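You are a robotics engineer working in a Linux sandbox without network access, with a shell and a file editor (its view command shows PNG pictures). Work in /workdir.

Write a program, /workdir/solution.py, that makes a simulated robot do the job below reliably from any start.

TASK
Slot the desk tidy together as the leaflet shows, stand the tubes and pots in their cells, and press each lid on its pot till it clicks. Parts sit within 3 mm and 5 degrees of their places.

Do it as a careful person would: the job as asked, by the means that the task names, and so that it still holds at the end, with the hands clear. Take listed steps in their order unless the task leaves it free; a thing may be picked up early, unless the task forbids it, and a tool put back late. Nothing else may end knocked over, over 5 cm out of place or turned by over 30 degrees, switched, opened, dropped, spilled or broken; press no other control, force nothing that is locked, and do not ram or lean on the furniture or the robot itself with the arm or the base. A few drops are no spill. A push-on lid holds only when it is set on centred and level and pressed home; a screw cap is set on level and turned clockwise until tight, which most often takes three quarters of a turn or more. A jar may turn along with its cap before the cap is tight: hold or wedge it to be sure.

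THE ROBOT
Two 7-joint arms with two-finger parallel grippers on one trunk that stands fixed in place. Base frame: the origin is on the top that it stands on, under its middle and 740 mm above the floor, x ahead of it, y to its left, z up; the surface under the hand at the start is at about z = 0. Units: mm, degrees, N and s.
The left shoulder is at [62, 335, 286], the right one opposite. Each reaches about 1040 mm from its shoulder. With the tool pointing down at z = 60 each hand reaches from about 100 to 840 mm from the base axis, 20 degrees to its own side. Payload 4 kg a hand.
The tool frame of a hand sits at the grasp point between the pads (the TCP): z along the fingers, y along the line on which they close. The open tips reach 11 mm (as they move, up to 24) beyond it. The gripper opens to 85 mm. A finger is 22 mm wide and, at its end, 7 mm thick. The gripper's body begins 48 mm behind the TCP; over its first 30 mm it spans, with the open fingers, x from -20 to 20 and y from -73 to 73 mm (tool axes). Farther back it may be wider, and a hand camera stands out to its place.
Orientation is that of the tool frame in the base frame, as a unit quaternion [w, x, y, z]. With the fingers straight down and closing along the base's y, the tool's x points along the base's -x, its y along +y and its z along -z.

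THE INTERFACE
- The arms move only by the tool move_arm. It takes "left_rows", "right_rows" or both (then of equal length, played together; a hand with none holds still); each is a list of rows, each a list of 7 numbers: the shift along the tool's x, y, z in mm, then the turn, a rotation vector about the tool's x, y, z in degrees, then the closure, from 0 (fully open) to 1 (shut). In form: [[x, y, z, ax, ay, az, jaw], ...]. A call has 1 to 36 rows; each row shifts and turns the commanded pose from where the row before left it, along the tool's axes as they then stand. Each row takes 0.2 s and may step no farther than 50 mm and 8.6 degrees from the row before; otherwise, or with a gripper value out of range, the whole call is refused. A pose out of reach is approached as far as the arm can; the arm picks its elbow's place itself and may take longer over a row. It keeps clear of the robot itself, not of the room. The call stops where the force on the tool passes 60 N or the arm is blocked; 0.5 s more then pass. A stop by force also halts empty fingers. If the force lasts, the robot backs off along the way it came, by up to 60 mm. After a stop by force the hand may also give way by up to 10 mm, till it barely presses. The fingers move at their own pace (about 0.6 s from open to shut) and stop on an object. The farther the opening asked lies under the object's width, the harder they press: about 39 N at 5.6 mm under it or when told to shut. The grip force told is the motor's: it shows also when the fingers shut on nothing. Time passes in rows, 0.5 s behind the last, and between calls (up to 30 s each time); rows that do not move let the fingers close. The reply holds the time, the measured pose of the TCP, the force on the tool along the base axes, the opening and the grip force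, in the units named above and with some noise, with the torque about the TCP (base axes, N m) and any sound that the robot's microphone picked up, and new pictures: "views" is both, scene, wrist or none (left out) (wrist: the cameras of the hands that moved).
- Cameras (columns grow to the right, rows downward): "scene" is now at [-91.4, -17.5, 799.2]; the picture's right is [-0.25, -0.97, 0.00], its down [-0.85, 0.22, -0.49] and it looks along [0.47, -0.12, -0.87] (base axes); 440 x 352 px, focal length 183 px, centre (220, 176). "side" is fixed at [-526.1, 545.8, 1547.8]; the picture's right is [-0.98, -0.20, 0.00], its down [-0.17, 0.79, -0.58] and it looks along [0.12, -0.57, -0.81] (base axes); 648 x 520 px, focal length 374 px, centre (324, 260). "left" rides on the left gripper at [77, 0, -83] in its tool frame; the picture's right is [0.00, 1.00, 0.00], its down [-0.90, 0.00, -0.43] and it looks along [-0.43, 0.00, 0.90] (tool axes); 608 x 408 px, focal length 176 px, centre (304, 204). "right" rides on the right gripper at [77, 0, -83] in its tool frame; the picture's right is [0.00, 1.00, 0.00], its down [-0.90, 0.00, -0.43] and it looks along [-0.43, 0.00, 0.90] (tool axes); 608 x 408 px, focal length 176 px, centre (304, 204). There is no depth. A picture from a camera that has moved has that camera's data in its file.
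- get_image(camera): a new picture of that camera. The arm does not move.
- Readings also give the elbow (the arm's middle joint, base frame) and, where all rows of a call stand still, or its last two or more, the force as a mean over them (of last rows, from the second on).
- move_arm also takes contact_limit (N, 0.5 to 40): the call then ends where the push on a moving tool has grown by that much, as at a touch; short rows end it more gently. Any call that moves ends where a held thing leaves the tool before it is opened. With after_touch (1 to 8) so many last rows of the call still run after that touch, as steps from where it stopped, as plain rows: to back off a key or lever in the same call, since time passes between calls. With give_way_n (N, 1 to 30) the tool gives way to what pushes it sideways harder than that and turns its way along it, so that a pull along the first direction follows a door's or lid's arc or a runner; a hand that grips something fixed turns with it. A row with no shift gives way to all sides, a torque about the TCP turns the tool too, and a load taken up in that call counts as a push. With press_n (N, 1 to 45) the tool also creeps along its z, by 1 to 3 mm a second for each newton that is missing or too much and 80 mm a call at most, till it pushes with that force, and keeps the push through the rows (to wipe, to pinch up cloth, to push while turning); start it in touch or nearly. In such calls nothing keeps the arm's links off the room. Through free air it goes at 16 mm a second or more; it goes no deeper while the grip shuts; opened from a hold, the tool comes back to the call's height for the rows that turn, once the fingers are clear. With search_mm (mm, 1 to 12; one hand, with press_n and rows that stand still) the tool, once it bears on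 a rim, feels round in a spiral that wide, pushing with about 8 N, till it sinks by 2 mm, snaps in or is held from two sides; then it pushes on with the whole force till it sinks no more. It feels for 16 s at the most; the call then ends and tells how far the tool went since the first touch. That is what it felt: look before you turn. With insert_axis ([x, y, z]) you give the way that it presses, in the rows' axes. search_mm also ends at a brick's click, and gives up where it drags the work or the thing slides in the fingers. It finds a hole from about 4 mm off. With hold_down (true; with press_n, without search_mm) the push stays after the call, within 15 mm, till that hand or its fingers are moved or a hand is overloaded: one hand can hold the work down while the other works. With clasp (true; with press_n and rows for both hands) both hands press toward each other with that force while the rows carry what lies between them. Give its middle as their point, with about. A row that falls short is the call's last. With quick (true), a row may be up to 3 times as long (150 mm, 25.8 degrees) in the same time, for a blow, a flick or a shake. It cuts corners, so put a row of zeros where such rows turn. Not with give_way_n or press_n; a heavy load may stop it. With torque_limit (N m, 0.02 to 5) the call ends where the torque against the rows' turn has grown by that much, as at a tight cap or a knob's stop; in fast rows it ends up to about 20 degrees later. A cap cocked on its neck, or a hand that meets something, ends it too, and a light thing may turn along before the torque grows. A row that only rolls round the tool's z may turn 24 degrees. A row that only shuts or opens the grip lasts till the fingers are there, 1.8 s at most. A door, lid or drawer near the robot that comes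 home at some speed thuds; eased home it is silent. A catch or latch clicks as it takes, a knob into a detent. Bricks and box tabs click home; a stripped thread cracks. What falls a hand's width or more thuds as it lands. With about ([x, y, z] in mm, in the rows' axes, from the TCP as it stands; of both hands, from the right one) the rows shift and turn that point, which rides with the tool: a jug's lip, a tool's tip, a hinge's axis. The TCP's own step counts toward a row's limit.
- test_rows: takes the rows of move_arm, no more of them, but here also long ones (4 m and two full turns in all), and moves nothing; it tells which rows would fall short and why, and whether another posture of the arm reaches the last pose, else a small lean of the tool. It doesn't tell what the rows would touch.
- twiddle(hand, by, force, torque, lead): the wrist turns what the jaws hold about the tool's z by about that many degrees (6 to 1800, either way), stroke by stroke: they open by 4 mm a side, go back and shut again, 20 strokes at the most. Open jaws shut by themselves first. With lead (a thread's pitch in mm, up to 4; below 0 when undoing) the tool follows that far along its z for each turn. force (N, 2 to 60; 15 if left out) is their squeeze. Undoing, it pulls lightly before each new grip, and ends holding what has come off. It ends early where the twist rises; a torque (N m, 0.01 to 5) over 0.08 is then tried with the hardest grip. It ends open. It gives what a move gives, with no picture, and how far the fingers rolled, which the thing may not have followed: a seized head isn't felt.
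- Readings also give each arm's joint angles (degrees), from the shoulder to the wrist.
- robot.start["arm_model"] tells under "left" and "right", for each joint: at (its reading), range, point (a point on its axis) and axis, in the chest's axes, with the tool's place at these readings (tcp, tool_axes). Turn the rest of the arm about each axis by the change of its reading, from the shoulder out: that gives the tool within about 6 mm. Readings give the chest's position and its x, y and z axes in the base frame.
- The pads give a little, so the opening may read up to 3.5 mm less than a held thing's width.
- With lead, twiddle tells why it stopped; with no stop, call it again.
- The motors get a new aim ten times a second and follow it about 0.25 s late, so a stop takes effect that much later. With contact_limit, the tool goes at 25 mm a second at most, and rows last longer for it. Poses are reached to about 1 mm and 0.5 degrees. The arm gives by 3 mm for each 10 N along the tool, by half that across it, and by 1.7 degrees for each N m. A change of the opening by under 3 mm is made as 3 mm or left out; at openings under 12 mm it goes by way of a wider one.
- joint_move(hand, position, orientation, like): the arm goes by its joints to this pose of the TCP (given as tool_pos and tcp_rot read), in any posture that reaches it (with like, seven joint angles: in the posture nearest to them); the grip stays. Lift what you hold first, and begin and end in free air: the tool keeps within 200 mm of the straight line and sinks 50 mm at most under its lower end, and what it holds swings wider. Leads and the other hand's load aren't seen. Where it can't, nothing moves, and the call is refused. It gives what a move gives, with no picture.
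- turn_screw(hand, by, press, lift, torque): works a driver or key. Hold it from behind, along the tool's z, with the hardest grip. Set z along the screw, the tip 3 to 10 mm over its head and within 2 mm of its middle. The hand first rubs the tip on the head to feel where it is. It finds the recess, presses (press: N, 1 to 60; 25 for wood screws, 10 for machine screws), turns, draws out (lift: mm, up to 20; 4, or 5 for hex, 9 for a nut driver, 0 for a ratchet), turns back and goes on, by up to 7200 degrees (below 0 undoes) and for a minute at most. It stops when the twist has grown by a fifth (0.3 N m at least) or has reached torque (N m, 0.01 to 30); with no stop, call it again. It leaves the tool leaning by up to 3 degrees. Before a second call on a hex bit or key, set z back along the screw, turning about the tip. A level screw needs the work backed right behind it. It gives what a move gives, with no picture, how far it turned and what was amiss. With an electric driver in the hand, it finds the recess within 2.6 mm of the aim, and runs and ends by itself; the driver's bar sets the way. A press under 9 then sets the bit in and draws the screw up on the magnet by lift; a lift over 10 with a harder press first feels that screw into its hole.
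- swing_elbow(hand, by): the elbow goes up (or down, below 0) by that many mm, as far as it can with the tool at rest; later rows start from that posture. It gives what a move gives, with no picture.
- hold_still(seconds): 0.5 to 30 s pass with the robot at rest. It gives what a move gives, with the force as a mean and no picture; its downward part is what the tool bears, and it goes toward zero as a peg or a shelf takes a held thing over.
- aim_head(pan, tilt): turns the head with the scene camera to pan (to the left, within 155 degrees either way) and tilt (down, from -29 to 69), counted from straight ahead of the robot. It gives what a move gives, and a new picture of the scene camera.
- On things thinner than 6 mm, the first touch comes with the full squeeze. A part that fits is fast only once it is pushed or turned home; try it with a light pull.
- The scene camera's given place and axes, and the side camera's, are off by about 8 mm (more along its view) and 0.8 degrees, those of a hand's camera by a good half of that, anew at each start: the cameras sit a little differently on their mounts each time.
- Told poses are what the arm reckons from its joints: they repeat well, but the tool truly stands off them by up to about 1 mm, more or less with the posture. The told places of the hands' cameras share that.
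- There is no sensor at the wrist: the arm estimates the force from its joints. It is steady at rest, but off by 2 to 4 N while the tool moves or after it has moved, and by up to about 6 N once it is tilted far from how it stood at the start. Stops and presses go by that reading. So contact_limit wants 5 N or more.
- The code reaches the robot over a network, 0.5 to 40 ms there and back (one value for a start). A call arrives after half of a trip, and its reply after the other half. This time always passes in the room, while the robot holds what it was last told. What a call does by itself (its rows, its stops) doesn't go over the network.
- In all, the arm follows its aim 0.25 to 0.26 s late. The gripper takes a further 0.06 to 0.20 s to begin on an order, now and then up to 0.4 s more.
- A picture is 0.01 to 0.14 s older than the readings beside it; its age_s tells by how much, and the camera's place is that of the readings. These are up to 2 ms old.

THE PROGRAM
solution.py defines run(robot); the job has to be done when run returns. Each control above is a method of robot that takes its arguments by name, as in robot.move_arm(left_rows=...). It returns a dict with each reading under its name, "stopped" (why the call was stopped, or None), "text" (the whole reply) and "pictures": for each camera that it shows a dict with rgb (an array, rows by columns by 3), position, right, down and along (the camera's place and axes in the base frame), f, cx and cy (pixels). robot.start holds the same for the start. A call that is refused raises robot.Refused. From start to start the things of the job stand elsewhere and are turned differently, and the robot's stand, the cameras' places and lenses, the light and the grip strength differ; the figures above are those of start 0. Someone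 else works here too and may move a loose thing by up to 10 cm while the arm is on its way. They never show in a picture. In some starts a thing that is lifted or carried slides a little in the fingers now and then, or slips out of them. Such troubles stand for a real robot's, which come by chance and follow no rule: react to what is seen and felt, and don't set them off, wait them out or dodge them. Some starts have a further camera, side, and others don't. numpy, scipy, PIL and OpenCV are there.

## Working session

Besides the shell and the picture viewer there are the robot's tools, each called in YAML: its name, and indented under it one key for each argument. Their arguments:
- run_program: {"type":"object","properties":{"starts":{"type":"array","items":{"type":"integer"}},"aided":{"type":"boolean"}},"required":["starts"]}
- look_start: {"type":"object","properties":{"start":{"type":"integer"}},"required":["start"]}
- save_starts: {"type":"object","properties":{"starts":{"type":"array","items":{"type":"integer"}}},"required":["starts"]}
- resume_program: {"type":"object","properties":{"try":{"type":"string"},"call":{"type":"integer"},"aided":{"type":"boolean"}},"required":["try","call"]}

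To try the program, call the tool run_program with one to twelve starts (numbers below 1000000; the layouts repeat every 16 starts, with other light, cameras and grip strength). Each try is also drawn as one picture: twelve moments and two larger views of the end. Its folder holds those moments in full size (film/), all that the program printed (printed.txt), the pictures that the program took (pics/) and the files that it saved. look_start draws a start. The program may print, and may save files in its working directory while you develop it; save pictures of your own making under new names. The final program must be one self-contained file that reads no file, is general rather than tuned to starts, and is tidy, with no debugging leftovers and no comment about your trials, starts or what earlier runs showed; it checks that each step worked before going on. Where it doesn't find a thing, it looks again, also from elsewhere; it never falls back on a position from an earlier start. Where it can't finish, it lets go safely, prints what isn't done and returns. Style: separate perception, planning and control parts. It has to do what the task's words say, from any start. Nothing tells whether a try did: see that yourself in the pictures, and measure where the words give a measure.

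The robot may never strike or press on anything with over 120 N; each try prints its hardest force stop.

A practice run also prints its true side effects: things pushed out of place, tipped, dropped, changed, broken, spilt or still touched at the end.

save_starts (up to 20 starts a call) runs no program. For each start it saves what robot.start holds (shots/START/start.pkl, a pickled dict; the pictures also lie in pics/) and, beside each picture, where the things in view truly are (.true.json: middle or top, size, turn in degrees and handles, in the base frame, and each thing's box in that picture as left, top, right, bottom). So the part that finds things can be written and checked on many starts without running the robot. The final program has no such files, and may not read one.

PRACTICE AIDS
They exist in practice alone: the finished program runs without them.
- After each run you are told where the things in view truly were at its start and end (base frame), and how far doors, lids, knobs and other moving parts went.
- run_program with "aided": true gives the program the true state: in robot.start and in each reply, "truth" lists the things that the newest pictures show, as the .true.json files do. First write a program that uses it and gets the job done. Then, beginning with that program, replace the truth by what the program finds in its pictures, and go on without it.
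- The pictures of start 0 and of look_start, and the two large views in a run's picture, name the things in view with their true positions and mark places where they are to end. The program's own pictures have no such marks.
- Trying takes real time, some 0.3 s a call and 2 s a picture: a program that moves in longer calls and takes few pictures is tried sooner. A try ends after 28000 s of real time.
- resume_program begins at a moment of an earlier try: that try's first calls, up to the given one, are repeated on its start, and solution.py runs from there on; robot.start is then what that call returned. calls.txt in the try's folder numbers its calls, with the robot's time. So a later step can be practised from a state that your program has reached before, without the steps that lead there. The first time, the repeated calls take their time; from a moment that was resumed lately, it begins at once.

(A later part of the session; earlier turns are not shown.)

```bash
cd /workdir; cat > dev/g2.py <<'E'
from dd import *
runs=R15+[(17,s) for s in range(56,60)]+[(18,20)]+[(19,s) for s in range(60,64)]
def mid(p): return np.array([0,0,36.5 if p in SLOPING else p.height/2])
def each(part):
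    for run in runs[part::2]:
        G=pickle.load(open(f'/tmp/g_{run[0]}_{run[1]}.pkl','rb'))
        for c in cases([run]):
            if c.n in G:
                c.guesses=[Pose(*g) for g in G[c.n]]
                t=c.truth
                if t and c.part in SLOPING and min([np.linalg.norm(q.apply([0,0,36.5])-t['centre']) for p,q in c.scene.poses().items() if p in SLOPING],default=99)<6: t=None
                c.t=t; c.present=bool(t) and np.linalg.norm((t['centre']-c.place)[:2])<130
                yield c
def err(c,pose): return np.linalg.norm(pose.apply(mid(c.part))-c.t['centre'])+abs(pose.tilt-c.t['tilt'])/3 if c.t else 999
if __name__=='__main__':
    R=[]
    for c in each(int(sys.argv[1])):
        if len(sys.argv)<3: Search.guesses=lambda self,*a,**k: c.guesses
        J=[]; sol_mod.note=lambda t,*a: J.append(a)
        s=find_any_way(c.views,c.part,c.scene,c.place,150.)
        S=Search(c.views,c.part,c.scene)
        rows=[]
        for _,fit,score,fav in J:
            n=len(c.views); col=S.scores(fit.pose.apply([c.part.middle]),fit.pose.rot[None],sharp=False)[0]
            rows.append((err(c,fit.pose),fit.share(),fit.count(),score,col,fav,fit.count(FLUTES),sum(m.expected for m in fit.matches[n:]),fit.count(NOTCHES),sum(Fit(fit.pose,[m]).count()>12 for m in fit.matches[:n]),fit.pose is s.pose,s.sureness))
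        R.append((c.run,c.n,c.present,np.array(rows,float)))
    pickle.dump(R,open(f'/tmp/r{sys.argv[1]}.pkl','wb'))
E
cat > dev/g3.py <<'E'
import pickle,numpy as np
np.set_printoptions(precision=2,suppress=True,linewidth=200)
R=pickle.load(open('/tmp/r0.pkl','rb'))+pickle.load(open('/tmp/r1.pkl','rb'))
R.sort(key=lambda r:r[:2])
def rep(name,f,verbose=False):
    good=[];bad=[];miss=0
    for run,n,present,A in R:
        e,sh,cnt,score,col,fav,fl,fle,nt,nv,ch,su=A.T
        if f: sure,rank=f(sh,cnt,score,col,fav,fl,fle,nt,nv)
        else: sure,rank=su,ch
        i=rank.argmax()
        (good if e[i]<5 else bad).append(sure[i])
        if present and e[i]>=5: miss+=1
        if verbose and (e[i]>=5 and (present or sure[i]>.2) or e[i]<5 and sure[i]<.35): print(' ',run,n,present,round(sure[i],2),A[i,:10],'best',A[e.argmin(),:10] if e.min()<5 else round(e.min()))
    print(name,'good',len(good),np.percentile(good,[0,10,50]),'bad',len(bad),np.sort(bad)[-8:],'miss',miss)
if __name__=='__main__': rep('as is',None,True)
E
export OMP_NUM_THREADS=1 OPENBLAS_NUM_THREADS=1; time (python3 dev/g2.py 0 & python3 dev/g2.py 1; wait); python3 dev/g3.py
```

```text
  (15, 45) 25 True 0.55 [ 12.57   0.74 498.     1.39   0.71   1.     0.     0.   117.     6.  ] best 8
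  (15, 46) 34 True 0.53 [ 96.83   0.78 460.     0.76  -0.02   1.     0.     0.    57.     6.  ] best [  0.62   0.49 152.     0.51   0.13   1.4   18.   144.     0.     6.  ]
  (15, 49) 39 True 0.7 [  5.6    0.84 588.     1.53   0.68   1.     0.     0.   149.     6.  ] best [  2.62   0.8  557.     1.51   0.66   1.1    0.     0.   152.     6.  ]
  (15, 50) 44 True 0.46 [215.48   0.8  248.     0.51  -0.09   1.     0.     0.     0.     5.  ] best [  1.01   0.67 166.     0.3    0.01   1.4   81.   102.     0.     5.  ]
  (15, 50) 53 True 0.41 [ 14.18   0.85 463.     0.32  -0.1    1.   135.   142.     0.     6.  ] best 14
  (15, 51) 34 True 0.64 [ 99.62   0.87 420.     0.73  -0.08   1.     0.     0.     4.     6.  ] best [  1.22   0.96 298.     0.27  -0.11   1.4  144.   144.     0.     6.  ]
  (17, 56) 29 False 0.54 [325.14   0.87  83.     0.5    0.18   1.     0.     0.     0.     2.  ] best 96
  (17, 56) 34 False 0.34 [174.83   0.76 168.     0.35  -0.03   1.     0.     0.    17.     5.  ] best 93
  (17, 56) 39 False 0.21 [338.41   0.64 207.     0.25  -0.57   1.     8.    68.    14.     4.  ] best 93
  (17, 56) 49 False 0.45 [320.54   0.89  50.     0.32  -0.12   1.     0.     0.     0.     3.  ] best 96
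  (17, 58) 101 False 0.27 [207.07   0.6  238.     0.55  -0.12   1.     6.    85.    21.     5.  ] best 114
  (17, 58) 155 False 0.35 [  5.52   0.66 287.     0.63   0.11   1.     0.     0.    92.     5.  ] best [  4.32   0.48 215.     0.62   0.03   1.1    0.     0.    81.     5.  ]
  (17, 58) 160 True 0.25 [233.4    0.81  30.     0.15  -0.01   1.     0.     0.     0.     1.  ] best [  3.3    0.29 119.    -0.36  -0.6    1.     1.    12.     9.     4.  ]
  (17, 58) 165 False 0.54 [334.03   0.84 195.     0.6   -0.16   1.     0.     0.     4.     4.  ] best 10
  (19, 60) 70 True 0.52 [  8.14   0.78 279.     0.73   0.04   1.    44.    85.    42.     5.  ] best [  0.93   0.78 181.     0.45   0.05   1.4   65.    85.    45.     3.  ]
  (19, 60) 90 True 0.56 [  8.98   0.81 338.     0.74   0.04   1.    43.    85.    39.     5.  ] best [  0.8    0.84 195.     0.48   0.1    1.4   71.    85.    42.     4.  ]
  (19, 60) 148 True 0.42 [166.76   0.76 250.     0.53   0.     1.     0.     0.    35.     4.  ] best 14
  (19, 60) 153 True 0.12 [313.28   0.49 173.     0.27  -0.03   1.     0.     0.    30.     4.  ] best 42
  (19, 61) 39 True 0.24 [ 89.21   0.71 201.     0.23  -0.09   1.     0.     0.    30.     5.  ] best [  2.67   0.62 183.     0.35  -0.09   1.    16.    75.    15.     5.  ]
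  (19, 61) 44 True 0.42 [178.9    0.74 215.     0.61  -0.28   1.     6.    56.    18.     4.  ] best 78
  (19, 61) 64 True 0.17 [ 48.98   0.5  109.     0.43  -0.01   1.    26.    81.    16.     2.  ] best 23
  (19, 61) 79 True 0.53 [208.03   0.82 206.     0.61  -0.13   1.     0.     0.    12.     4.  ] best 13
  (19, 61) 89 True 0.29 [ 73.14   0.75 153.     0.26  -0.06   1.     0.     0.    18.     5.  ] best 10
  (19, 62) 24 True 0.57 [234.53   0.88 178.     0.53  -0.08   1.     0.     0.     5.     4.  ] best 75
  (19, 62) 29 False 0.42 [239.92   0.82 133.     0.4    0.23   1.     0.     0.     0.     4.  ] best 76
  (19, 62) 34 False 0.21 [246.27   0.59 177.     0.36  -0.11   1.     0.     0.     5.     5.  ] best 73
  (19, 62) 39 False 0.22 [258.16   0.59 149.     0.4   -0.12   1.     0.     0.     4.     5.  ] best 76
  (19, 62) 44 False 0.29 [268.2    0.69 114.     0.38  -0.06   1.     1.     9.     1.     4.  ] best 73
  (19, 62) 49 False 0.31 [190.5    0.86 144.     0.18  -0.15   1.     0.     0.     0.     4.  ] best 72
  (19, 62) 54 False 0.38 [287.35   0.93 111.     0.19  -0.05   1.     0.     0.     3.     2.  ] best 76
  (19, 62) 63 False 0.56 [557.38   0.99  89.     0.33  -0.     1.     0.     0.     0.     1.  ] best 75
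  (19, 62) 68 False 0.23 [626.27   0.71  59.     0.2   -0.04   1.     0.     0.     0.     1.  ] best 75
  (19, 62) 73 False 0.21 [243.16   0.6  229.     0.33  -0.04   1.     1.     1.    35.     5.  ] best 75
  (19, 62) 83 False 0.33 [646.69   0.69 123.     0.49  -0.1    1.     0.     0.     0.     3.  ] best 74
as is good 61 [0.4  0.55 0.76] bad 41 [0.54 0.54 0.55 0.56 0.56 0.57 0.64 0.7 ] miss 17
real	4m36.338s
user	7m56.039s
sys	0m3.417s
```

```bash
cd /workdir; cat > dev/a.py <<'E'
from g3 import *
G=np.array([A[A[:,0].argmin() if A[A[:,10].argmax(),0]>=5 else A[:,10].argmax()] for _,_,_,A in R if A[:,0].min()<5])
print(G[G[:,4]<.3][:,:10])
def mk(a,b,c,p):
    def f(sh,cnt,score,col,fav,fl,fle,nt,nv):
        ev=np.clip(np.clip(col,0,1)/a+fl/np.maximum(fle,40)/b+nt/c,0.1,1)
        s=fav*sh**2*np.clip(score,0,1)**.5*ev
        return s,s*cnt**p*(1+fl/np.maximum(fle,40))
    return f
for a,b,c,p in [(.5,.6,1e9,.7),(.5,.6,150,.7),(.6,.8,200,.7),(.6,.8,200,.5)]: rep(str((a,b,c,p)),mk(a,b,c,p))
rep('',mk(.6,.8,200,.5),True)
E
python3 dev/a.py
```

```text
[[  0.85   0.88 217.     0.31  -0.02   1.4   91.   102.     0.     6.  ]
 [  0.74   0.91 283.     0.48   0.1    1.4  144.   144.     0.     6.  ]
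 [  1.91   0.86 391.     0.79   0.15   1.   138.   144.     0.     6.  ]
 [  0.62   0.49 152.     0.51   0.13   1.4   18.   144.     0.     6.  ]
 [  0.51   0.92 288.     0.41   0.06   1.4  139.   144.     0.     6.  ]
 [  1.79   0.93 291.     0.42   0.05   1.4  144.   144.     0.     6.  ]
 [  1.01   0.67 166.     0.3    0.01   1.4   81.   102.     0.     5.  ]
 [  1.55   0.87 214.     0.27  -0.02   1.4   91.   102.     0.     6.  ]
 [  1.22   0.96 298.     0.27  -0.11   1.4  144.   144.     0.     6.  ]
 [  0.41   0.89 312.     0.95   0.15   1.     0.     0.    72.     5.  ]
 [  1.14   0.91 397.     1.05   0.26   1.     0.     0.   103.     5.  ]
 [  0.54   0.96 445.     0.86  -0.03   1.1    0.     1.   114.     5.  ]
 [  1.83   0.9  341.     0.73  -0.08   1.    38.    55.    85.     5.  ]
 [  2.29   0.88 337.     0.83   0.1    1.    36.    57.    90.     4.  ]
 [  0.5    0.82 282.     0.88   0.25   1.1    0.     1.    91.     5.  ]
 [  0.9    0.79 325.     0.75   0.16   1.     0.     0.   109.     5.  ]
 [  1.21   0.77 258.     0.7    0.2    1.     0.     0.    84.     5.  ]
 [  1.18   0.79 423.     0.58  -0.35   1.1    0.    17.   113.     5.  ]
 [  4.32   0.48 215.     0.62   0.03   1.1    0.     0.    81.     5.  ]
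 [  3.3    0.29 119.    -0.36  -0.6    1.     1.    12.     9.     4.  ]
 [  1.86   0.79 177.     0.46   0.01   1.4   52.    83.    45.     4.  ]
 [  0.78   0.9  243.     0.6    0.05   1.    76.    80.    44.     4.  ]
 [  1.01   0.83 186.     0.54   0.06   1.4   68.    85.    42.     3.  ]
 [  1.22   0.87 196.     0.58   0.08   1.4   76.    85.    51.     3.  ]
 [  1.58   0.86 195.     0.56   0.07   1.4   71.    85.    48.     3.  ]
 [  1.13   0.84 189.     0.58   0.11   1.4   73.    85.    46.     3.  ]
 [  1.13   0.9  208.     0.54   0.08   1.    73.    83.    46.     4.  ]
 [  1.31   0.9  202.     0.35   0.04   1.4   76.    82.    46.     4.  ]
 [  0.93   0.78 181.     0.45   0.05   1.4   65.    85.    45.     3.  ]
 [  0.8    0.84 195.     0.48   0.1    1.4   71.    85.    42.     4.  ]
 [  0.73   0.88 204.     0.5    0.07   1.4   71.    85.    48.     4.  ]
 [  0.98   0.9  294.     0.29   0.01   1.4  120.   120.    73.     4.  ]
 [  0.94   0.94 475.     0.85   0.22   1.   103.   113.   103.     5.  ]
 [  0.88   0.88 498.     0.95   0.2    1.    98.   116.   132.     5.  ]
 [  0.6    0.9  580.     0.99   0.11   1.    79.    96.   191.     5.  ]
 [  1.28   0.85 197.     0.39   0.     1.4   60.    81.    49.     4.  ]
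 [  2.67   0.62 183.     0.35  -0.09   1.    16.    75.    15.     5.  ]
 [  1.05   0.89 268.     0.41  -0.03   1.    51.    77.    57.     4.  ]
 [  1.97   0.74 213.     0.53   0.01   1.    20.    85.    25.     4.  ]
 [  0.84   0.88 268.     0.48  -0.02   1.    40.    59.    56.     4.  ]
 [  0.97   0.88 304.     0.55  -0.06   1.    60.    82.    23.     5.  ]
 [  0.76   0.81 182.     0.37  -0.02   1.4   64.    82.    44.     3.  ]
 [  0.74   0.86 244.     0.8   -0.01   1.    57.    81.   102.     5.  ]]
(0.5, 0.6, 1000000000.0, 0.7) good 64 [0.05 0.4  0.69] bad 38 [0.23 0.27 0.31 0.33 0.41 0.52 0.55 0.7 ] miss 13
(0.5, 0.6, 150, 0.7) good 65 [0.24 0.54 0.7 ] bad 37 [0.23 0.27 0.29 0.33 0.41 0.52 0.55 0.7 ] miss 13
(0.6, 0.8, 200, 0.7) good 65 [0.18 0.5  0.7 ] bad 37 [0.22 0.23 0.27 0.33 0.41 0.52 0.55 0.7 ] miss 13
(0.6, 0.8, 200, 0.5) good 64 [0.18 0.52 0.7 ] bad 38 [0.23 0.27 0.31 0.33 0.41 0.52 0.55 0.7 ] miss 13
  (15, 45) 25 True 0.55 [ 12.57   0.74 498.     1.39   0.71   1.     0.     0.   117.     6.  ] best 8
  (15, 49) 39 True 0.7 [  5.6    0.84 588.     1.53   0.68   1.     0.     0.   149.     6.  ] best [  2.62   0.8  557.     1.51   0.66   1.1    0.     0.   152.     6.  ]
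  (15, 50) 53 True 0.41 [ 14.18   0.85 463.     0.32  -0.1    1.   135.   142.     0.     6.  ] best 14
  (17, 56) 54 False 0.31 [ 43.5    0.62 265.     0.66   0.08   1.    57.    85.    20.     5.  ] best [  0.41   0.89 312.     0.95   0.15   1.     0.     0.    72.     5.  ]
  (17, 58) 150 True 0.3 [  1.18   0.79 423.     0.58  -0.35   1.1    0.    17.   113.     5.  ] best [  1.18   0.79 423.     0.58  -0.35   1.1    0.    17.   113.     5.  ]
  (17, 58) 155 False 0.22 [  5.52   0.66 287.     0.63   0.11   1.     0.     0.    92.     5.  ] best [  4.32   0.48 215.     0.62   0.03   1.1    0.     0.    81.     5.  ]
  (17, 58) 160 True 0.03 [233.4    0.81  30.     0.15  -0.01   1.     0.     0.     0.     1.  ] best [  3.3    0.29 119.    -0.36  -0.6    1.     1.    12.     9.     4.  ]
  (19, 60) 148 True 0.33 [ 14.43   0.73 329.     0.38  -0.     1.   112.   120.    12.     4.  ] best 14
  (19, 60) 153 True 0.02 [277.07   0.33 154.     0.17   0.     1.    13.    91.    41.     5.  ] best 42
  (19, 60) 178 True 0.52 [  6.53   0.72 518.     1.61   0.69   1.    24.    24.   199.     5.  ] best [  1.1    0.79 566.     1.62   0.6    1.1    3.    24.   238.     5.  ]
  (19, 61) 39 True 0.1 [ 15.65   0.63 214.     0.26  -0.12   1.    23.    72.    23.     5.  ] best [  2.67   0.62 183.     0.35  -0.09   1.    16.    75.    15.     5.  ]
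  (19, 61) 44 True 0.09 [178.9    0.74 215.     0.61  -0.28   1.     6.    56.    18.     4.  ] best 78
  (19, 61) 59 True 0.18 [  1.97   0.74 213.     0.53   0.01   1.    20.    85.    25.     4.  ] best [  1.97   0.74 213.     0.53   0.01   1.    20.    85.    25.     4.  ]
  (19, 61) 64 True 0.08 [ 48.98   0.5  109.     0.43  -0.01   1.    26.    81.    16.     2.  ] best 23
  (19, 61) 79 True 0.23 [ 13.34   0.61 152.     0.36  -0.01   1.    56.    81.    46.     2.  ] best 13
  (19, 61) 89 True 0.27 [  9.82   0.69 168.     0.33  -0.07   1.    60.    76.    45.     3.  ] best 10
  (19, 62) 24 True 0.06 [234.53   0.88 178.     0.53  -0.08   1.     0.     0.     5.     4.  ] best 75
 good 64 [0.18 0.52 0.7 ] bad 38 [0.23 0.27 0.31 0.33 0.41 0.52 0.55 0.7 ] miss 13
```

```bash
cd /workdir; ls pics | head -30; cat > dev/a.py <<'E'
from dv import *
V=views((19,62))
rack=level(470,-100,0)
n=np.array([1,0,1.3]);n/=np.linalg.norm(n)
fr=Pose(rack.apply([75,0,0]),np.array([[0,-1,0],n,np.cross([0,-1,0],n)]).T)
best=[]
for k,v in enumerate(V):
    P=fr.apply([[a,b,0] for a in range(-220,221,40) for b in range(10,300,40)])
    best.append((v.sees(P).mean()/np.linalg.norm(v.camera.pos-P.mean(0))**.3,k))
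ims=[flat(V[k],fr,(-260,260),(-10,330),1.5,1,0) for _,k in sorted(best)[-2:]]
save('/workdir/pics/m.png',ims,2)
E
python3 dev/a.py
```

```text
all_scene.png
m.png
m2.png
```

View /workdir/pics/m.png

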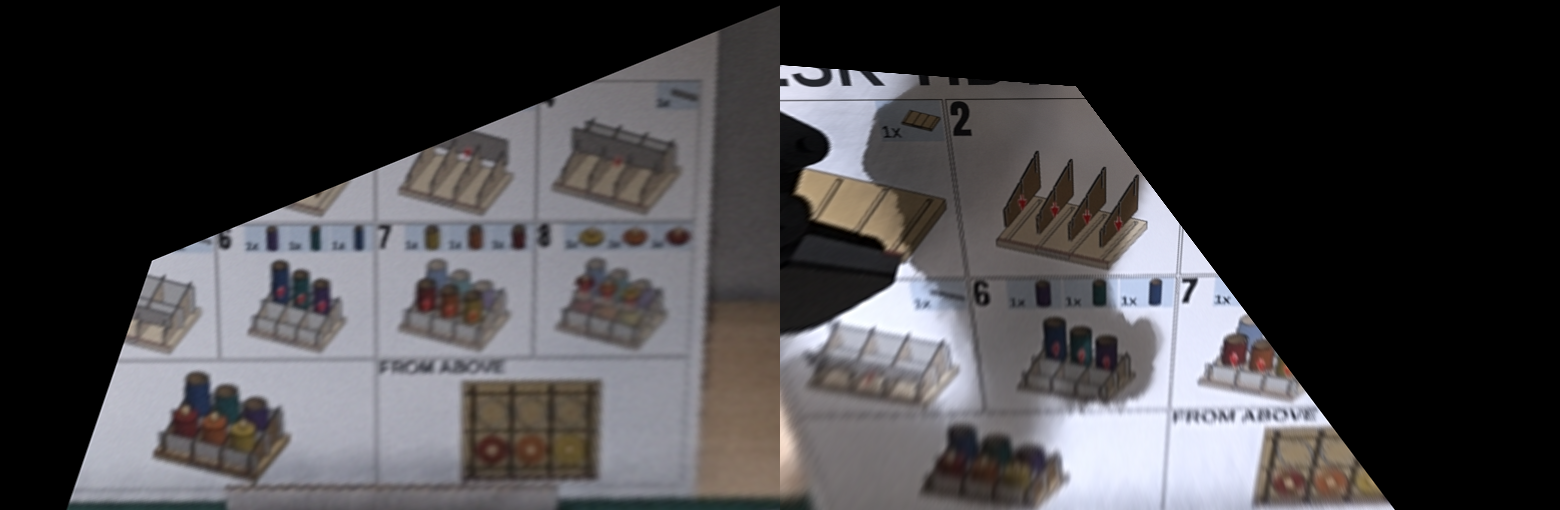

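```bash
cd /workdir/dev; cp -r src /tmp/src_019; python3 - <<'E'
from ed import *
# kit
sub('10','''    def laid_flat(self, pose, z):''','''    def stood_up(self, pose):
        """The pose turned about the panel's foot till it no longer leans."""
        return pose.nudged([0, 0, 0, 0, math.degrees(math.atan2(pose.rot[2, 0], pose.rot[2, 2])), 0])

    def laid_flat(self, pose, z):''')
sub('10','PARTS = SLOPING + SLOTTED + TUBES + POTS + LIDS','STEPS = [SLOPING, *([panel] for panel in SLOTTED), TUBES, POTS, LIDS]\nPARTS = [part for step in STEPS for part in step]')
# perception
sub('26','for lean in (0.0, -5.0, 5.0, -10.0, 10.0))','for lean in (0.0, -4.5, 4.5, -9.0, 9.0))')
cut('27','    def _scatter(self','        for keep, step in zip','''    def _scatter(self, place, reach, number, yaw=None):
        """Random poses round a place, most of them such as things come to rest in; with a yaw, leaning ones about along it."""
        def often(usual, unusual):
            return np.where(self.random.random(number) < 0.6, usual, unusual)

        uniform = partial(self.random.uniform, size=number)
        if yaw is None:
            angles = np.c_[often(self.random.choice([-90, 0, 90], number) + uniform(-12, 12), uniform(-180, 180)),
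                           often(uniform(-3, 3), self.random.normal(0, 18, number)), uniform(0, 360)]
            rest = often(uniform(0, BASE_TOP), uniform(0, 90))
        else:
            angles, rest = np.c_[uniform(-60, 60), uniform(-2, 2), yaw + uniform(-6, 6)], uniform(RACK_FLOOR, BASE_TOP + 2.0)
        axes = Rotation.from_euler("yxz", angles, degrees=True).as_matrix()
        lowest = self._placed(self.part.corners(), np.zeros((number, 3)), axes)[..., 2].min(1)
        return place * [1, 1, 0] + np.c_[uniform(-reach, reach), uniform(-reach, reach), rest - lowest], axes

    def guesses(self, place, reach, yaw=None, count=8):
        """The likeliest poses round a place: the best of many, improved by ever smaller random steps."""
        batches = [self._scatter(place, reach, 10000, yaw) for _ in range(6 if yaw is None else 2)]
        scores = np.concatenate([self.scores(*batch, sharp=yaw is not None) for batch in batches])
        middles, axes = (np.concatenate(values) for values in zip(*batches))
''')
sub('27','''        for keep, step in zip((1000, 600, 400, 300, 200, 150, 100, 60, 60, 60), np.geomspace(12.0, 1.5, 10)):
''','''        rounds = list(zip((1000, 600, 400, 300, 200, 150, 100, 60, 60, 60), np.geomspace(12.0, 1.5, 10)))
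        for keep, step in rounds if yaw is None else rounds[5:]:
''')
cut('27','def find_any_way',None,'''def find_any_way(views, part, scene, place, reach):
    """The likeliest pose for a part that has fallen round a place.

    A panel is known by its colour, flutes and notches; it is likelier to lie flat, or to stand in or by its groove."""
    search, blockers = Search(views, part, scene), [*scene.solids(), *map(Solid, scene.trays(BASE_TOP - 3.0))]

    def judged(guess, favour=1.0, **options):
        fit = fit_any_way(views, part, guess, blockers, **options)
        score, colour = (search.scores(fit.pose.apply([part.middle]), fit.pose.rot[None], sharp)[0] for sharp in (True, False))
        flutes = fit.count(FLUTES) / max(40, sum(match.expected for match in fit.matches[len(views):]))
        marks = np.clip(max(colour, 0.0) / 0.5 + flutes / 0.6 + fit.count(NOTCHES) / 150, 0.1, 1.0)
        sureness = favour * marks * fit.share() ** 2 * np.clip(score, 0.0, 1.0) ** 0.5
        note('judged', part, fit, score, favour)
        return sureness * fit.count() ** 0.7 * (1.0 + 0.5 * flutes), Sighting(sureness, fit.pose)

    turned_over = Pose(2.0 * part.filling().mean(0) * UP, turn([0.0, 180.0, 0.0]))
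    verdicts = [judged(pose) for guess in search.guesses(place, reach) for pose in (guess, guess @ turned_over)]
    if isinstance(part, Panel):
        for groove in (scene.seat(part), scene.base @ part.home):
            if np.linalg.norm(groove.pos - place) < reach:
                verdicts += [judged(guess) for guess in search.guesses(groove.pos, 70.0, groove.yaw, 5)]
                verdicts.append(judged(groove, 1.4, reaches=(2, 1.5), slack=(1, 0.3, 0, 0, 3, 0)))
        best = max(verdicts, key=first)[1].pose
        verdicts += [judged(part.laid_flat(best, z), 1.1, slack=(0.3, 6, 6, 8, 0, 0)) for z in (BOARD / 2, BASE_TOP + BOARD / 2)]
    return max(verdicts, key=first)[1]


def fit_held_by_edges(views, panel, guess):
    """The pose of a panel that is held by its edges, where it may have slid along or swung."""
    fits = [fit_any_way(views, panel, guess.nudged([0, along, 0, 0, 0, swing]), reaches=(4, 2, 1.5))
            for along in (0.0, -7.0, 7.0, -14.0, 14.0) for swing in (0.0, -8.0, 8.0)]
    return max(fits, key=Fit.count)


def fit_held_by_top(views, panel, guess):
    """The pose of a panel that is held by its faces, anywhere near the guess in its own plane."""
    fits = [fit_any_way(views, panel, guess.nudged([0, along, up, pitch, 0, 0]), reaches=(4, 2, 1.5), slack=(1, 9, 9, 9, 0.5, 0.5))
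            for along, up, pitch in itertools.product((0.0, -9.0, 9.0), (0.0, -8.0, 8.0, -16.0), (0.0, -6.0, 6.0))]
    return max(fits, key=Fit.count)


''')
# planning
cut('35','def leaflet_outline','def clearance','''def leaflet_outline(scene, free):
    """Points on the slope of the leaflets, which lean back behind the slotted panels, except round a free place."""
    rack = scene.racks[RACKS[1]]
    points = np.array([[LEAFLET_FOOT + back, y, LEAFLET_SLOPE * back]
                       for back in range(0, 200, 10) for y in range(*LEAFLET_ENDS, 15)])
    back, y, _ = rack.local(free)
    return rack.apply(points[(np.abs(points[:, 1] - y) > 45.0) | (back < LEAFLET_FOOT - 20.0)])


''')
sub('35','''def best_plan(part, pose, target, points, arms, working):
''','''def best_plan(part, pose, target, points, arms, working, surcharge=lambda arm, grasp: 0.0):
''')
sub('35','''            total = (cost + 5.0 * (arm is not working) + costs[0][:, None] + costs[1]
''','''            total = (cost + surcharge(arm, grasp) + 5.0 * (arm is not working) + costs[0][:, None] + costs[1]
''')
cut('35','def plan_taking','@dataclass\nclass Pinch','''def astride(panel, pose, grasp):
    """Where the finger tips just straddle the top edge of a leaning panel, turned as for a grasp once it is stood up."""
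    along, axes = grasp.pos[1], (panel.stood_up(pose) @ grasp).rot
    edge = pose.apply([0.0, along, panel.top(along) - 4.0])
    return Pose(edge, axes) @ level(0.0, 0.0, 4.5 - tip_reach(approach_opening(panel)))


def plan_taking(part, scene, arms, working):
    """How to take a part by its top from where it is to its place; None if it has fallen so that this can't be done."""
    pose, target, points = scene.poses()[part], scene.base @ part.home, obstacles(part, scene, arms)
    if pose.tilt < UPRIGHT:
        return best_plan(part, pose, target, points, arms, working)
    if isinstance(part, Panel) and pose.tilt < 52.0:
        points = np.r_[points, floor(scene, pose.pos)]
        plan = best_plan(part, part.stood_up(pose), target, points, arms, working,
                         lambda arm, grasp: pose_cost(arm, astride(part, pose, grasp), approach_opening(part), points))
        return plan if plan and plan.cost < 2 * CRAMPED else None
    return None


''')
sub('35','''@dataclass
class Drag:''','''def showing_pose():
    """Where a hand holds a panel up for the other to look at."""
    return pointing_down(MEETING_PLACE + 30.0 * UP, 180.0)


def poses_facing(place, arm):
    """Poses from which the arm sees the face of a panel that is held up at a place."""
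    return [viewpoint(arm, place, -90.0 * arm.mirror + aside, 35.0, 270.0) for aside in (-20.0, 20.0)]


@dataclass
class Drag:''')
cut('35','def ring_poses','def calibration_poses','''def ring_poses(arm, place, points):
    """Poses that show a place aslant from four sides and from above, as far as the arm can get there."""
    def candidates(side, radii):
        for radius, heading in itertools.product(radii, np.arange(0.0, 360.0, 20.0)):
            eye = place * [1, 1, 0] + about_z(side) @ [radius, 0.0, 0.0]
            tool = pointing_down(eye + (LOOKING_HEIGHT + 35.0) * UP, heading)
            tool = tool.shifted(-CAMERA_MOUNT.pos[0] * tool.rot[:, 0])
            cost = pose_cost(arm, tool, FULL_OPENING, points)
            if -50.0 < (eye - place) @ tool.rot[:, 0] < 110.0 and apart(tool, kept_off(arm, tool)) < 1.0 and cost < 15.0:
                yield cost - 0.2 * radius + 0.03 * abs(arm.roll(tool) - arm.joints[6]), tool

    nearest = bearing(arm.aim.pos - place) // 90 * 90
    stations = [(nearest + 90.0 * quarter, (185.0, 130.0, 75.0)) for quarter in range(4)] + [(0.0, (0.0,))]
    return [min(found, key=first)[1] for station in stations for found in [list(candidates(*station))] if found]


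''')
# job
sub('50','''class Dropped(Exception):''','''class Baffled(Stuck):
    """A part can't be got hold of as things stand."""


class Dropped(Exception):''')
sub('50','''    `strayed` are the parts that had to be searched for; `stands` tells where a part can be put back."""''',
'''    `strayed` tells where the parts that have gone astray were last, `stands` where a part can be put back.
    While it isn't `thorough`, it gives up soon on a part that is hard to find or to get at."""''')
sub('50','''        self.strayed = set()
        self.stands = {}
''','''        self.strayed = {}
        self.stands = {}
        self.thorough = False
''')
sub('50','''        for pose in poses:
            self.go(pose)
            views.append''','''        for pose in poses:
            self.arm.travel(pose, LOOKING_HEIGHT)
            views.append''')
cut('50','''        for part, pose in list(scene.loose.items()):''','''                note('neighbour\'''','''        for part, pose in list(scene.loose.items()):
            if np.linalg.norm(pose.pos - place) < 130.0 and part not in self.strayed:
                blockers = scene.solids(but=[part])
                if isinstance(part, Panel):
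                    fit = fit_standing_panel(views, part, scene.seat(part), blockers)
                else:
                    fit = fit_round(views, part, pose, blockers)
''')
cut('50','''    def search_for(self''','''    def sight(self''','''    def search_near(self, part, place):
        """The likeliest sighting of a part round a place; one that is off to the side is looked at again."""
        for _ in range(2):
            views = self.look_round(place)
            sighting = self.spot(part, views, place) if len(views) > 1 else Sighting(0.0, None)
            note('searched', self, part, sighting, place)
            if sighting.sureness < SURE / 2:
                break
            middle = sighting.pose.apply(part.middle) * [1, 1, 0]
            if np.linalg.norm(middle - place) < 70.0:
                return sighting
            place = middle
        return Sighting(0.0, None)

    def search_for(self, part, last):
        """Looks for a part round the place where it last was, and then all over the table."""
        self.scene.loose.pop(part, None)
        self.scene.fitted.pop(part, None)
        self.strayed[part] = last = last * [1, 1, 0]
        places = [np.array([x, y, 0.0]) for x in (220.0, 440.0) for y in (-300.0, -60.0, 180.0) if self.thorough]
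        best = Sighting(SURE, None)
        for place in sorted([last, *places], key=lambda place: np.linalg.norm(place - last)):
            best = max(best, self.search_near(part, place), key=lambda sighting: sighting.sureness)
            if best.sureness > 1.3 * SURE:
                break
        if not best.pose:
            raise Baffled(f"the {part.name} was not found")
        self.note_found(part, best.pose)

    def note_found(self, part, pose):
        """Enters a part that was missing in the scene."""
        scene = self.scene
        self.strayed[part] = pose.apply(part.middle)
        if isinstance(part, Panel) and pose.tilt < 12.0:
            if np.linalg.norm(pose.pos - scene.base.apply(part.home.pos)) < 2.5:
                scene.fitted[part] = part.home
                return
            if np.linalg.norm(pose.pos - scene.seat(part).pos) < 2.5:
                pose = scene.seat(part)
                del self.strayed[part]
        elif pose.tilt < UPRIGHT:
            pose = level(*pose.pos[:2], pose.pos[2] if pose.pos[2] > 5.0 else 0.0)
        scene.loose[part] = pose

''')
sub('50','''        if part in self.strayed:
            return scene.loose[part], 1.0
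''','')
cut('50','''    def take_as_planned''','''    def pinch(self''','''    def take_standing(self, part, plan):
        """Grips a part by its top, after a look whether it is still there.  Returns whether that worked."""
        scene, planned_at = self.scene, self.scene.loose[part]
        self.use(plan.arm)
        arm = self.arm
        arm.asked = approach_opening(part)
        self.go((spun(planned_at, plan.spin_from) @ plan.grasp).at_height(max(LOOKING_HEIGHT, planned_at.pos[2] + 150.0)))
        views = [arm.look()]
        seen, aside = self.sight(part, views)
        if not seen:
            self.search_for(part, planned_at.pos)
            return False
        scene.loose[part] = seen
        if apart(seen, planned_at) > 8.0:
            return False
        pose = spun(seen, plan.spin_from)
        arm.asked = opening = approach_opening(part) + 2.0 * max(0.0, aside - 1.0)
        clear = self.reach(pose @ plan.grasp, UP)
        still, _ = self.sight(part, [*views[:isinstance(part, Panel)], arm.look()], SURE / 2)
        if clear and still and apart(still, seen) < 4.0 and self.grip_top(part, pose):
            self.lift_off(part)
            return True
        self.give_up_grip(opening, UP)
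        self.search_for(part, seen.pos)
        return False

    def take_leaning(self, panel, plan):
        """Straddles the top edge of a panel that has strayed, swings it upright and grips it.  Returns whether that worked."""
        pose = self.scene.loose[panel]
        self.use(plan.arm)
        arm, start, goal = self.arm, astride(panel, pose, plan.grasp), panel.stood_up(pose) @ plan.grasp
        arm.asked = approach_opening(panel)
        self.reach(start, -start.rot[:, 2])
        note('astride', self, start.pos)
        if np.linalg.norm(arm.pose.pos - start.pos) < 4.5:
            above = goal.shifted(-max(0.0, goal.local(start.pos)[2] * -1.0) * goal.rot[:, 2])
            arm.follow(straight(arm.aim, above, 4.0) + straight(above, goal, 5.0), contact_limit=10.0)
            note('righted', self, goal.pos)
            if apart(arm.pose, goal) < 6.0 and self.grip_top(panel, panel.stood_up(pose)):
                self.lift_off(panel)
                return True
        self.give_up_grip(approach_opening(panel), -start.rot[:, 2])
        self.search_for(panel, pose.apply(panel.middle))
        return False

    def lift_off(self, part):
        del self.scene.loose[part]
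        self.arm.move(self.arm.aim.shifted(15.0 * UP), 5.0)

    def check_grip(self):
        """Holds a panel up, so that the other hand's camera can tell how it sits in the fingers."""
        holder, hold = self.arm, self.hold
        self.go(showing_pose(), self.carrying_height())
        reference = holder.look()
        hold.update(reference)
        self.check_hold()
        guess = hold.pose(holder.pose)
        self.arm, = (arm for arm in self.arms if arm is not holder)
        self.arm.asked = FULL_OPENING
        fit = fit_held_by_top(self.views_from(poses_facing(guess.apply(hold.part.middle), self.arm)), hold.part, guess)
        self.use(holder)
        note('checked', self, hold.part, fit, guess)
        if fit.share() > 0.6:
            grasp = between_pads(hold.part, fit.pose.inverse() @ reference.tool)
            holder.hold = Hold(hold.part, hold.opening, grasp, grasp, reference)

''')
sub('50',"above = goal.shifted(-max(0.0, goal.local(start.pos)[2] * -1.0) * goal.rot[:, 2])","above = goal @ level(0.0, 0.0, min(0.0, goal.local(start.pos)[2]))")
sub('50','''                grasp = self.scene.loose.pop(part).inverse() @ arm.pose
                arm.hold = Hold(part, arm.opening, grasp, grasp)
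                arm.move(arm.aim.shifted(15.0 * UP), 5.0)
''','''                grasp = self.scene.loose[part].inverse() @ arm.pose
                arm.hold = Hold(part, arm.opening, grasp, grasp)
                self.lift_off(part)
''')
sub('50','fit = fit_held_out(views, panel, guess, [])','fit = fit_held_by_edges(views, panel, guess)')
cut('50','''    def pick_up_panel''','''    def stand_up''','''    def pick_up_panel(self, panel, may_drag):
        """Takes one step toward holding a fallen panel by its top.  Returns the plan for it once it is so held."""
        scene, middle = self.scene, self.scene.loose[panel].apply(panel.middle)
        pinch = plan_handover(panel, scene, self.arms)
        note('handover', panel, pinch)
        awkward = not pinch or (may_drag and pinch.cost > AWKWARD)
        if awkward and not self.thorough and np.linalg.norm(middle - scene.base.pos) > 150.0:
            raise Baffled(f"the {panel.name} lies badly")
        drag = plan_drag(panel, scene, self.arms) if awkward else None
        if drag:
            note('drag', drag)
            self.drag(panel, drag)
        elif pinch:
            return self.hand_over(panel, pinch)
        else:
            scene.bumps.clear()
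            self.search_for(panel, middle)
        return None

''')
sub('50','''            raise Stuck(f"the {part.name} lies out of the fingers' reach")
        if self.pinch''','''            raise Baffled(f"the {part.name} lies out of the fingers' reach")
        if self.pinch''')
cut('50','''        if part not in scene.loose:
            self.search_for(part)''','''class Job''','''        if part not in scene.loose:
            self.search_for(part, self.strayed.get(part, MEETING_PLACE))
        for tries in range(8):
            if part in scene.fitted:
                return None
            plan = plan_taking(part, scene, self.arms, self.arm)
            if plan:
                note('plan', part, plan)
                if isinstance(part, Panel):
                    taking = self.take_leaning if part in self.strayed else self.take_standing
                else:
                    taking = self.take_standing
                    if part not in self.stands or scene.loose[part].pos[2] < 5.0:
                        self.stands[part] = scene.loose[part]
                plan = plan if taking(part, plan) else None
            elif isinstance(part, Panel):
                plan = self.pick_up_panel(part, may_drag=tries % 3 < 2)
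            else:
                self.stand_up(part)
            if plan:
                return plan
        raise Baffled(f"the {part.name} could not be taken")


''')
cut('50','''        target = spun(part.home, plan.spin_to)''','''            stood = self.let_go(part)
            self.scene.fitted[part] = part.home''','''        target = spun(part.home, plan.spin_to)
        fitting = self.slot_sloping if part in SLOPING else self.press_on if part in LIDS else self.lower_in
        if isinstance(part, Panel) and part in self.strayed:
            self.check_grip()
        fits = fitting(part, target)
        if not fits and isinstance(part, Panel):
            self.check_grip()
            fits = fitting(part, target)
        if fits:
''')
sub('50','''        raise Stuck(f"the {part.name} would not go in")
''','''        raise Baffled(f"the {part.name} would not go in")

    def do_step(self, parts):
        """Fits the parts of one step.  One that is hard to get at waits till the others are out of its way."""
        for self.thorough in (False, True) if len(parts) > 1 else (True,):
            for part in parts:
                if part not in self.scene.fitted:
                    with contextlib.suppress(*[Baffled] * (not self.thorough)):
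                        if part in self.strayed:
                            self.scene.loose.pop(part, None)
                        self.fit(part)
''')
sub('50','''        for part in PARTS:
            self.fit(part)
''','''        for step in STEPS:
            self.do_step(step)
''')
sub('/workdir/dev/drops.py','del PARTS[7:]','del PARTS[7:]; del STEPS[4:]')
sub('/workdir/dev/rec.py',"'stopped','pictures'","'stopped','pictures','stops so far'")
sub('/workdir/dev/rec.py',"""        log('  searched',p.name""","""        if not s.pose: return log('  searched nothing',place)
        log('  searched',p.name""")
sub('/workdir/dev/rec.py',"""    elif tag=='drag'""","""    elif tag=='checked':
        j,p,f,g=a; T=_S['truth']; log('  checked',_fit(f),_err(p,f.pose),'guess',_err(p,g),'moved',g.local(f.pose.pos),turn_vector(g.rot.T@f.pose.rot))
    elif tag=='drag'""")
E
cd ..; export OMP_NUM_THREADS=1 OPENBLAS_NUM_THREADS=1; cat > dev/b.py <<'E'
s=open('/workdir/dev/g2.py').read().replace("Search.guesses=lambda self,*a,**k: c.guesses","Search.guesses=lambda self,p,r,yaw=None,count=8: c.guesses if yaw is None else G0(self,p,r,yaw,count)").replace("def mid(p)","G0=Search.guesses\ndef mid(p)",1)
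open('/workdir/dev/g2.py','w').write(s)
E
python3 dev/b.py; time (python3 dev/g2.py 0 & python3 dev/g2.py 1; wait); python3 dev/g3.py
```

```text
  (15, 45) 25 True 0.55 [ 12.57   0.74 498.     1.39   0.71   1.     0.     0.   117.     6.  ] best 8
  (15, 49) 39 True 0.7 [  5.6    0.84 588.     1.53   0.68   1.     0.     0.   149.     6.  ] best [  2.62   0.8  557.     1.51   0.66   1.1    0.     0.   152.     6.  ]
  (15, 50) 53 True 0.41 [ 14.18   0.85 463.     0.32  -0.1    1.   135.   142.     0.     6.  ] best 14
  (17, 58) 155 False 0.29 [  5.52   0.66 287.     0.63   0.11   1.     0.     0.    92.     5.  ] best [  4.32   0.48 215.     0.62   0.03   1.1    0.     0.    81.     5.  ]
  (17, 58) 160 True 0.02 [113.45   0.45 162.     0.34  -0.2    1.     5.    75.    12.     5.  ] best [  3.3    0.29 119.    -0.36  -0.6    1.     1.    12.     9.     4.  ]
  (19, 60) 70 True 0.58 [  8.73   0.81 341.     0.76   0.05   1.    45.    85.    41.     5.  ] best [  0.93   0.78 181.     0.45   0.05   1.4   65.    85.    45.     3.  ]
  (19, 60) 90 True 0.56 [  8.98   0.81 338.     0.74   0.04   1.    43.    85.    39.     5.  ] best [  0.8    0.84 195.     0.48   0.1    1.4   71.    85.    42.     4.  ]
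  (19, 60) 110 True 0.59 [  9.02   0.83 346.     0.75   0.06   1.    46.    85.    42.     5.  ] best [  0.73   0.88 204.     0.5    0.07   1.4   71.    85.    48.     4.  ]
  (19, 61) 39 True 0.14 [ 15.65   0.63 214.     0.26  -0.12   1.    23.    72.    23.     5.  ] best [  2.67   0.62 183.     0.35  -0.09   1.    16.    75.    15.     5.  ]
  (19, 61) 44 True 0.13 [178.9    0.74 215.     0.61  -0.28   1.     6.    56.    18.     4.  ] best 78
  (19, 61) 59 True 0.24 [  1.97   0.74 213.     0.53   0.01   1.    20.    85.    25.     4.  ] best [  1.97   0.74 213.     0.53   0.01   1.    20.    85.    25.     4.  ]
  (19, 61) 64 True 0.17 [ 73.9    0.65 238.     0.59  -0.08   1.    19.    85.    21.     5.  ] best 23
  (19, 61) 89 True 0.27 [  9.82   0.69 168.     0.33  -0.07   1.    60.    76.    45.     3.  ] best 10
as is good 67 [0.24 0.54 0.71] bad 35 [0.27 0.29 0.41 0.55 0.56 0.58 0.59 0.7 ] miss 11
real	7m26.298s
user	13m12.952s
sys	0m5.308s
```

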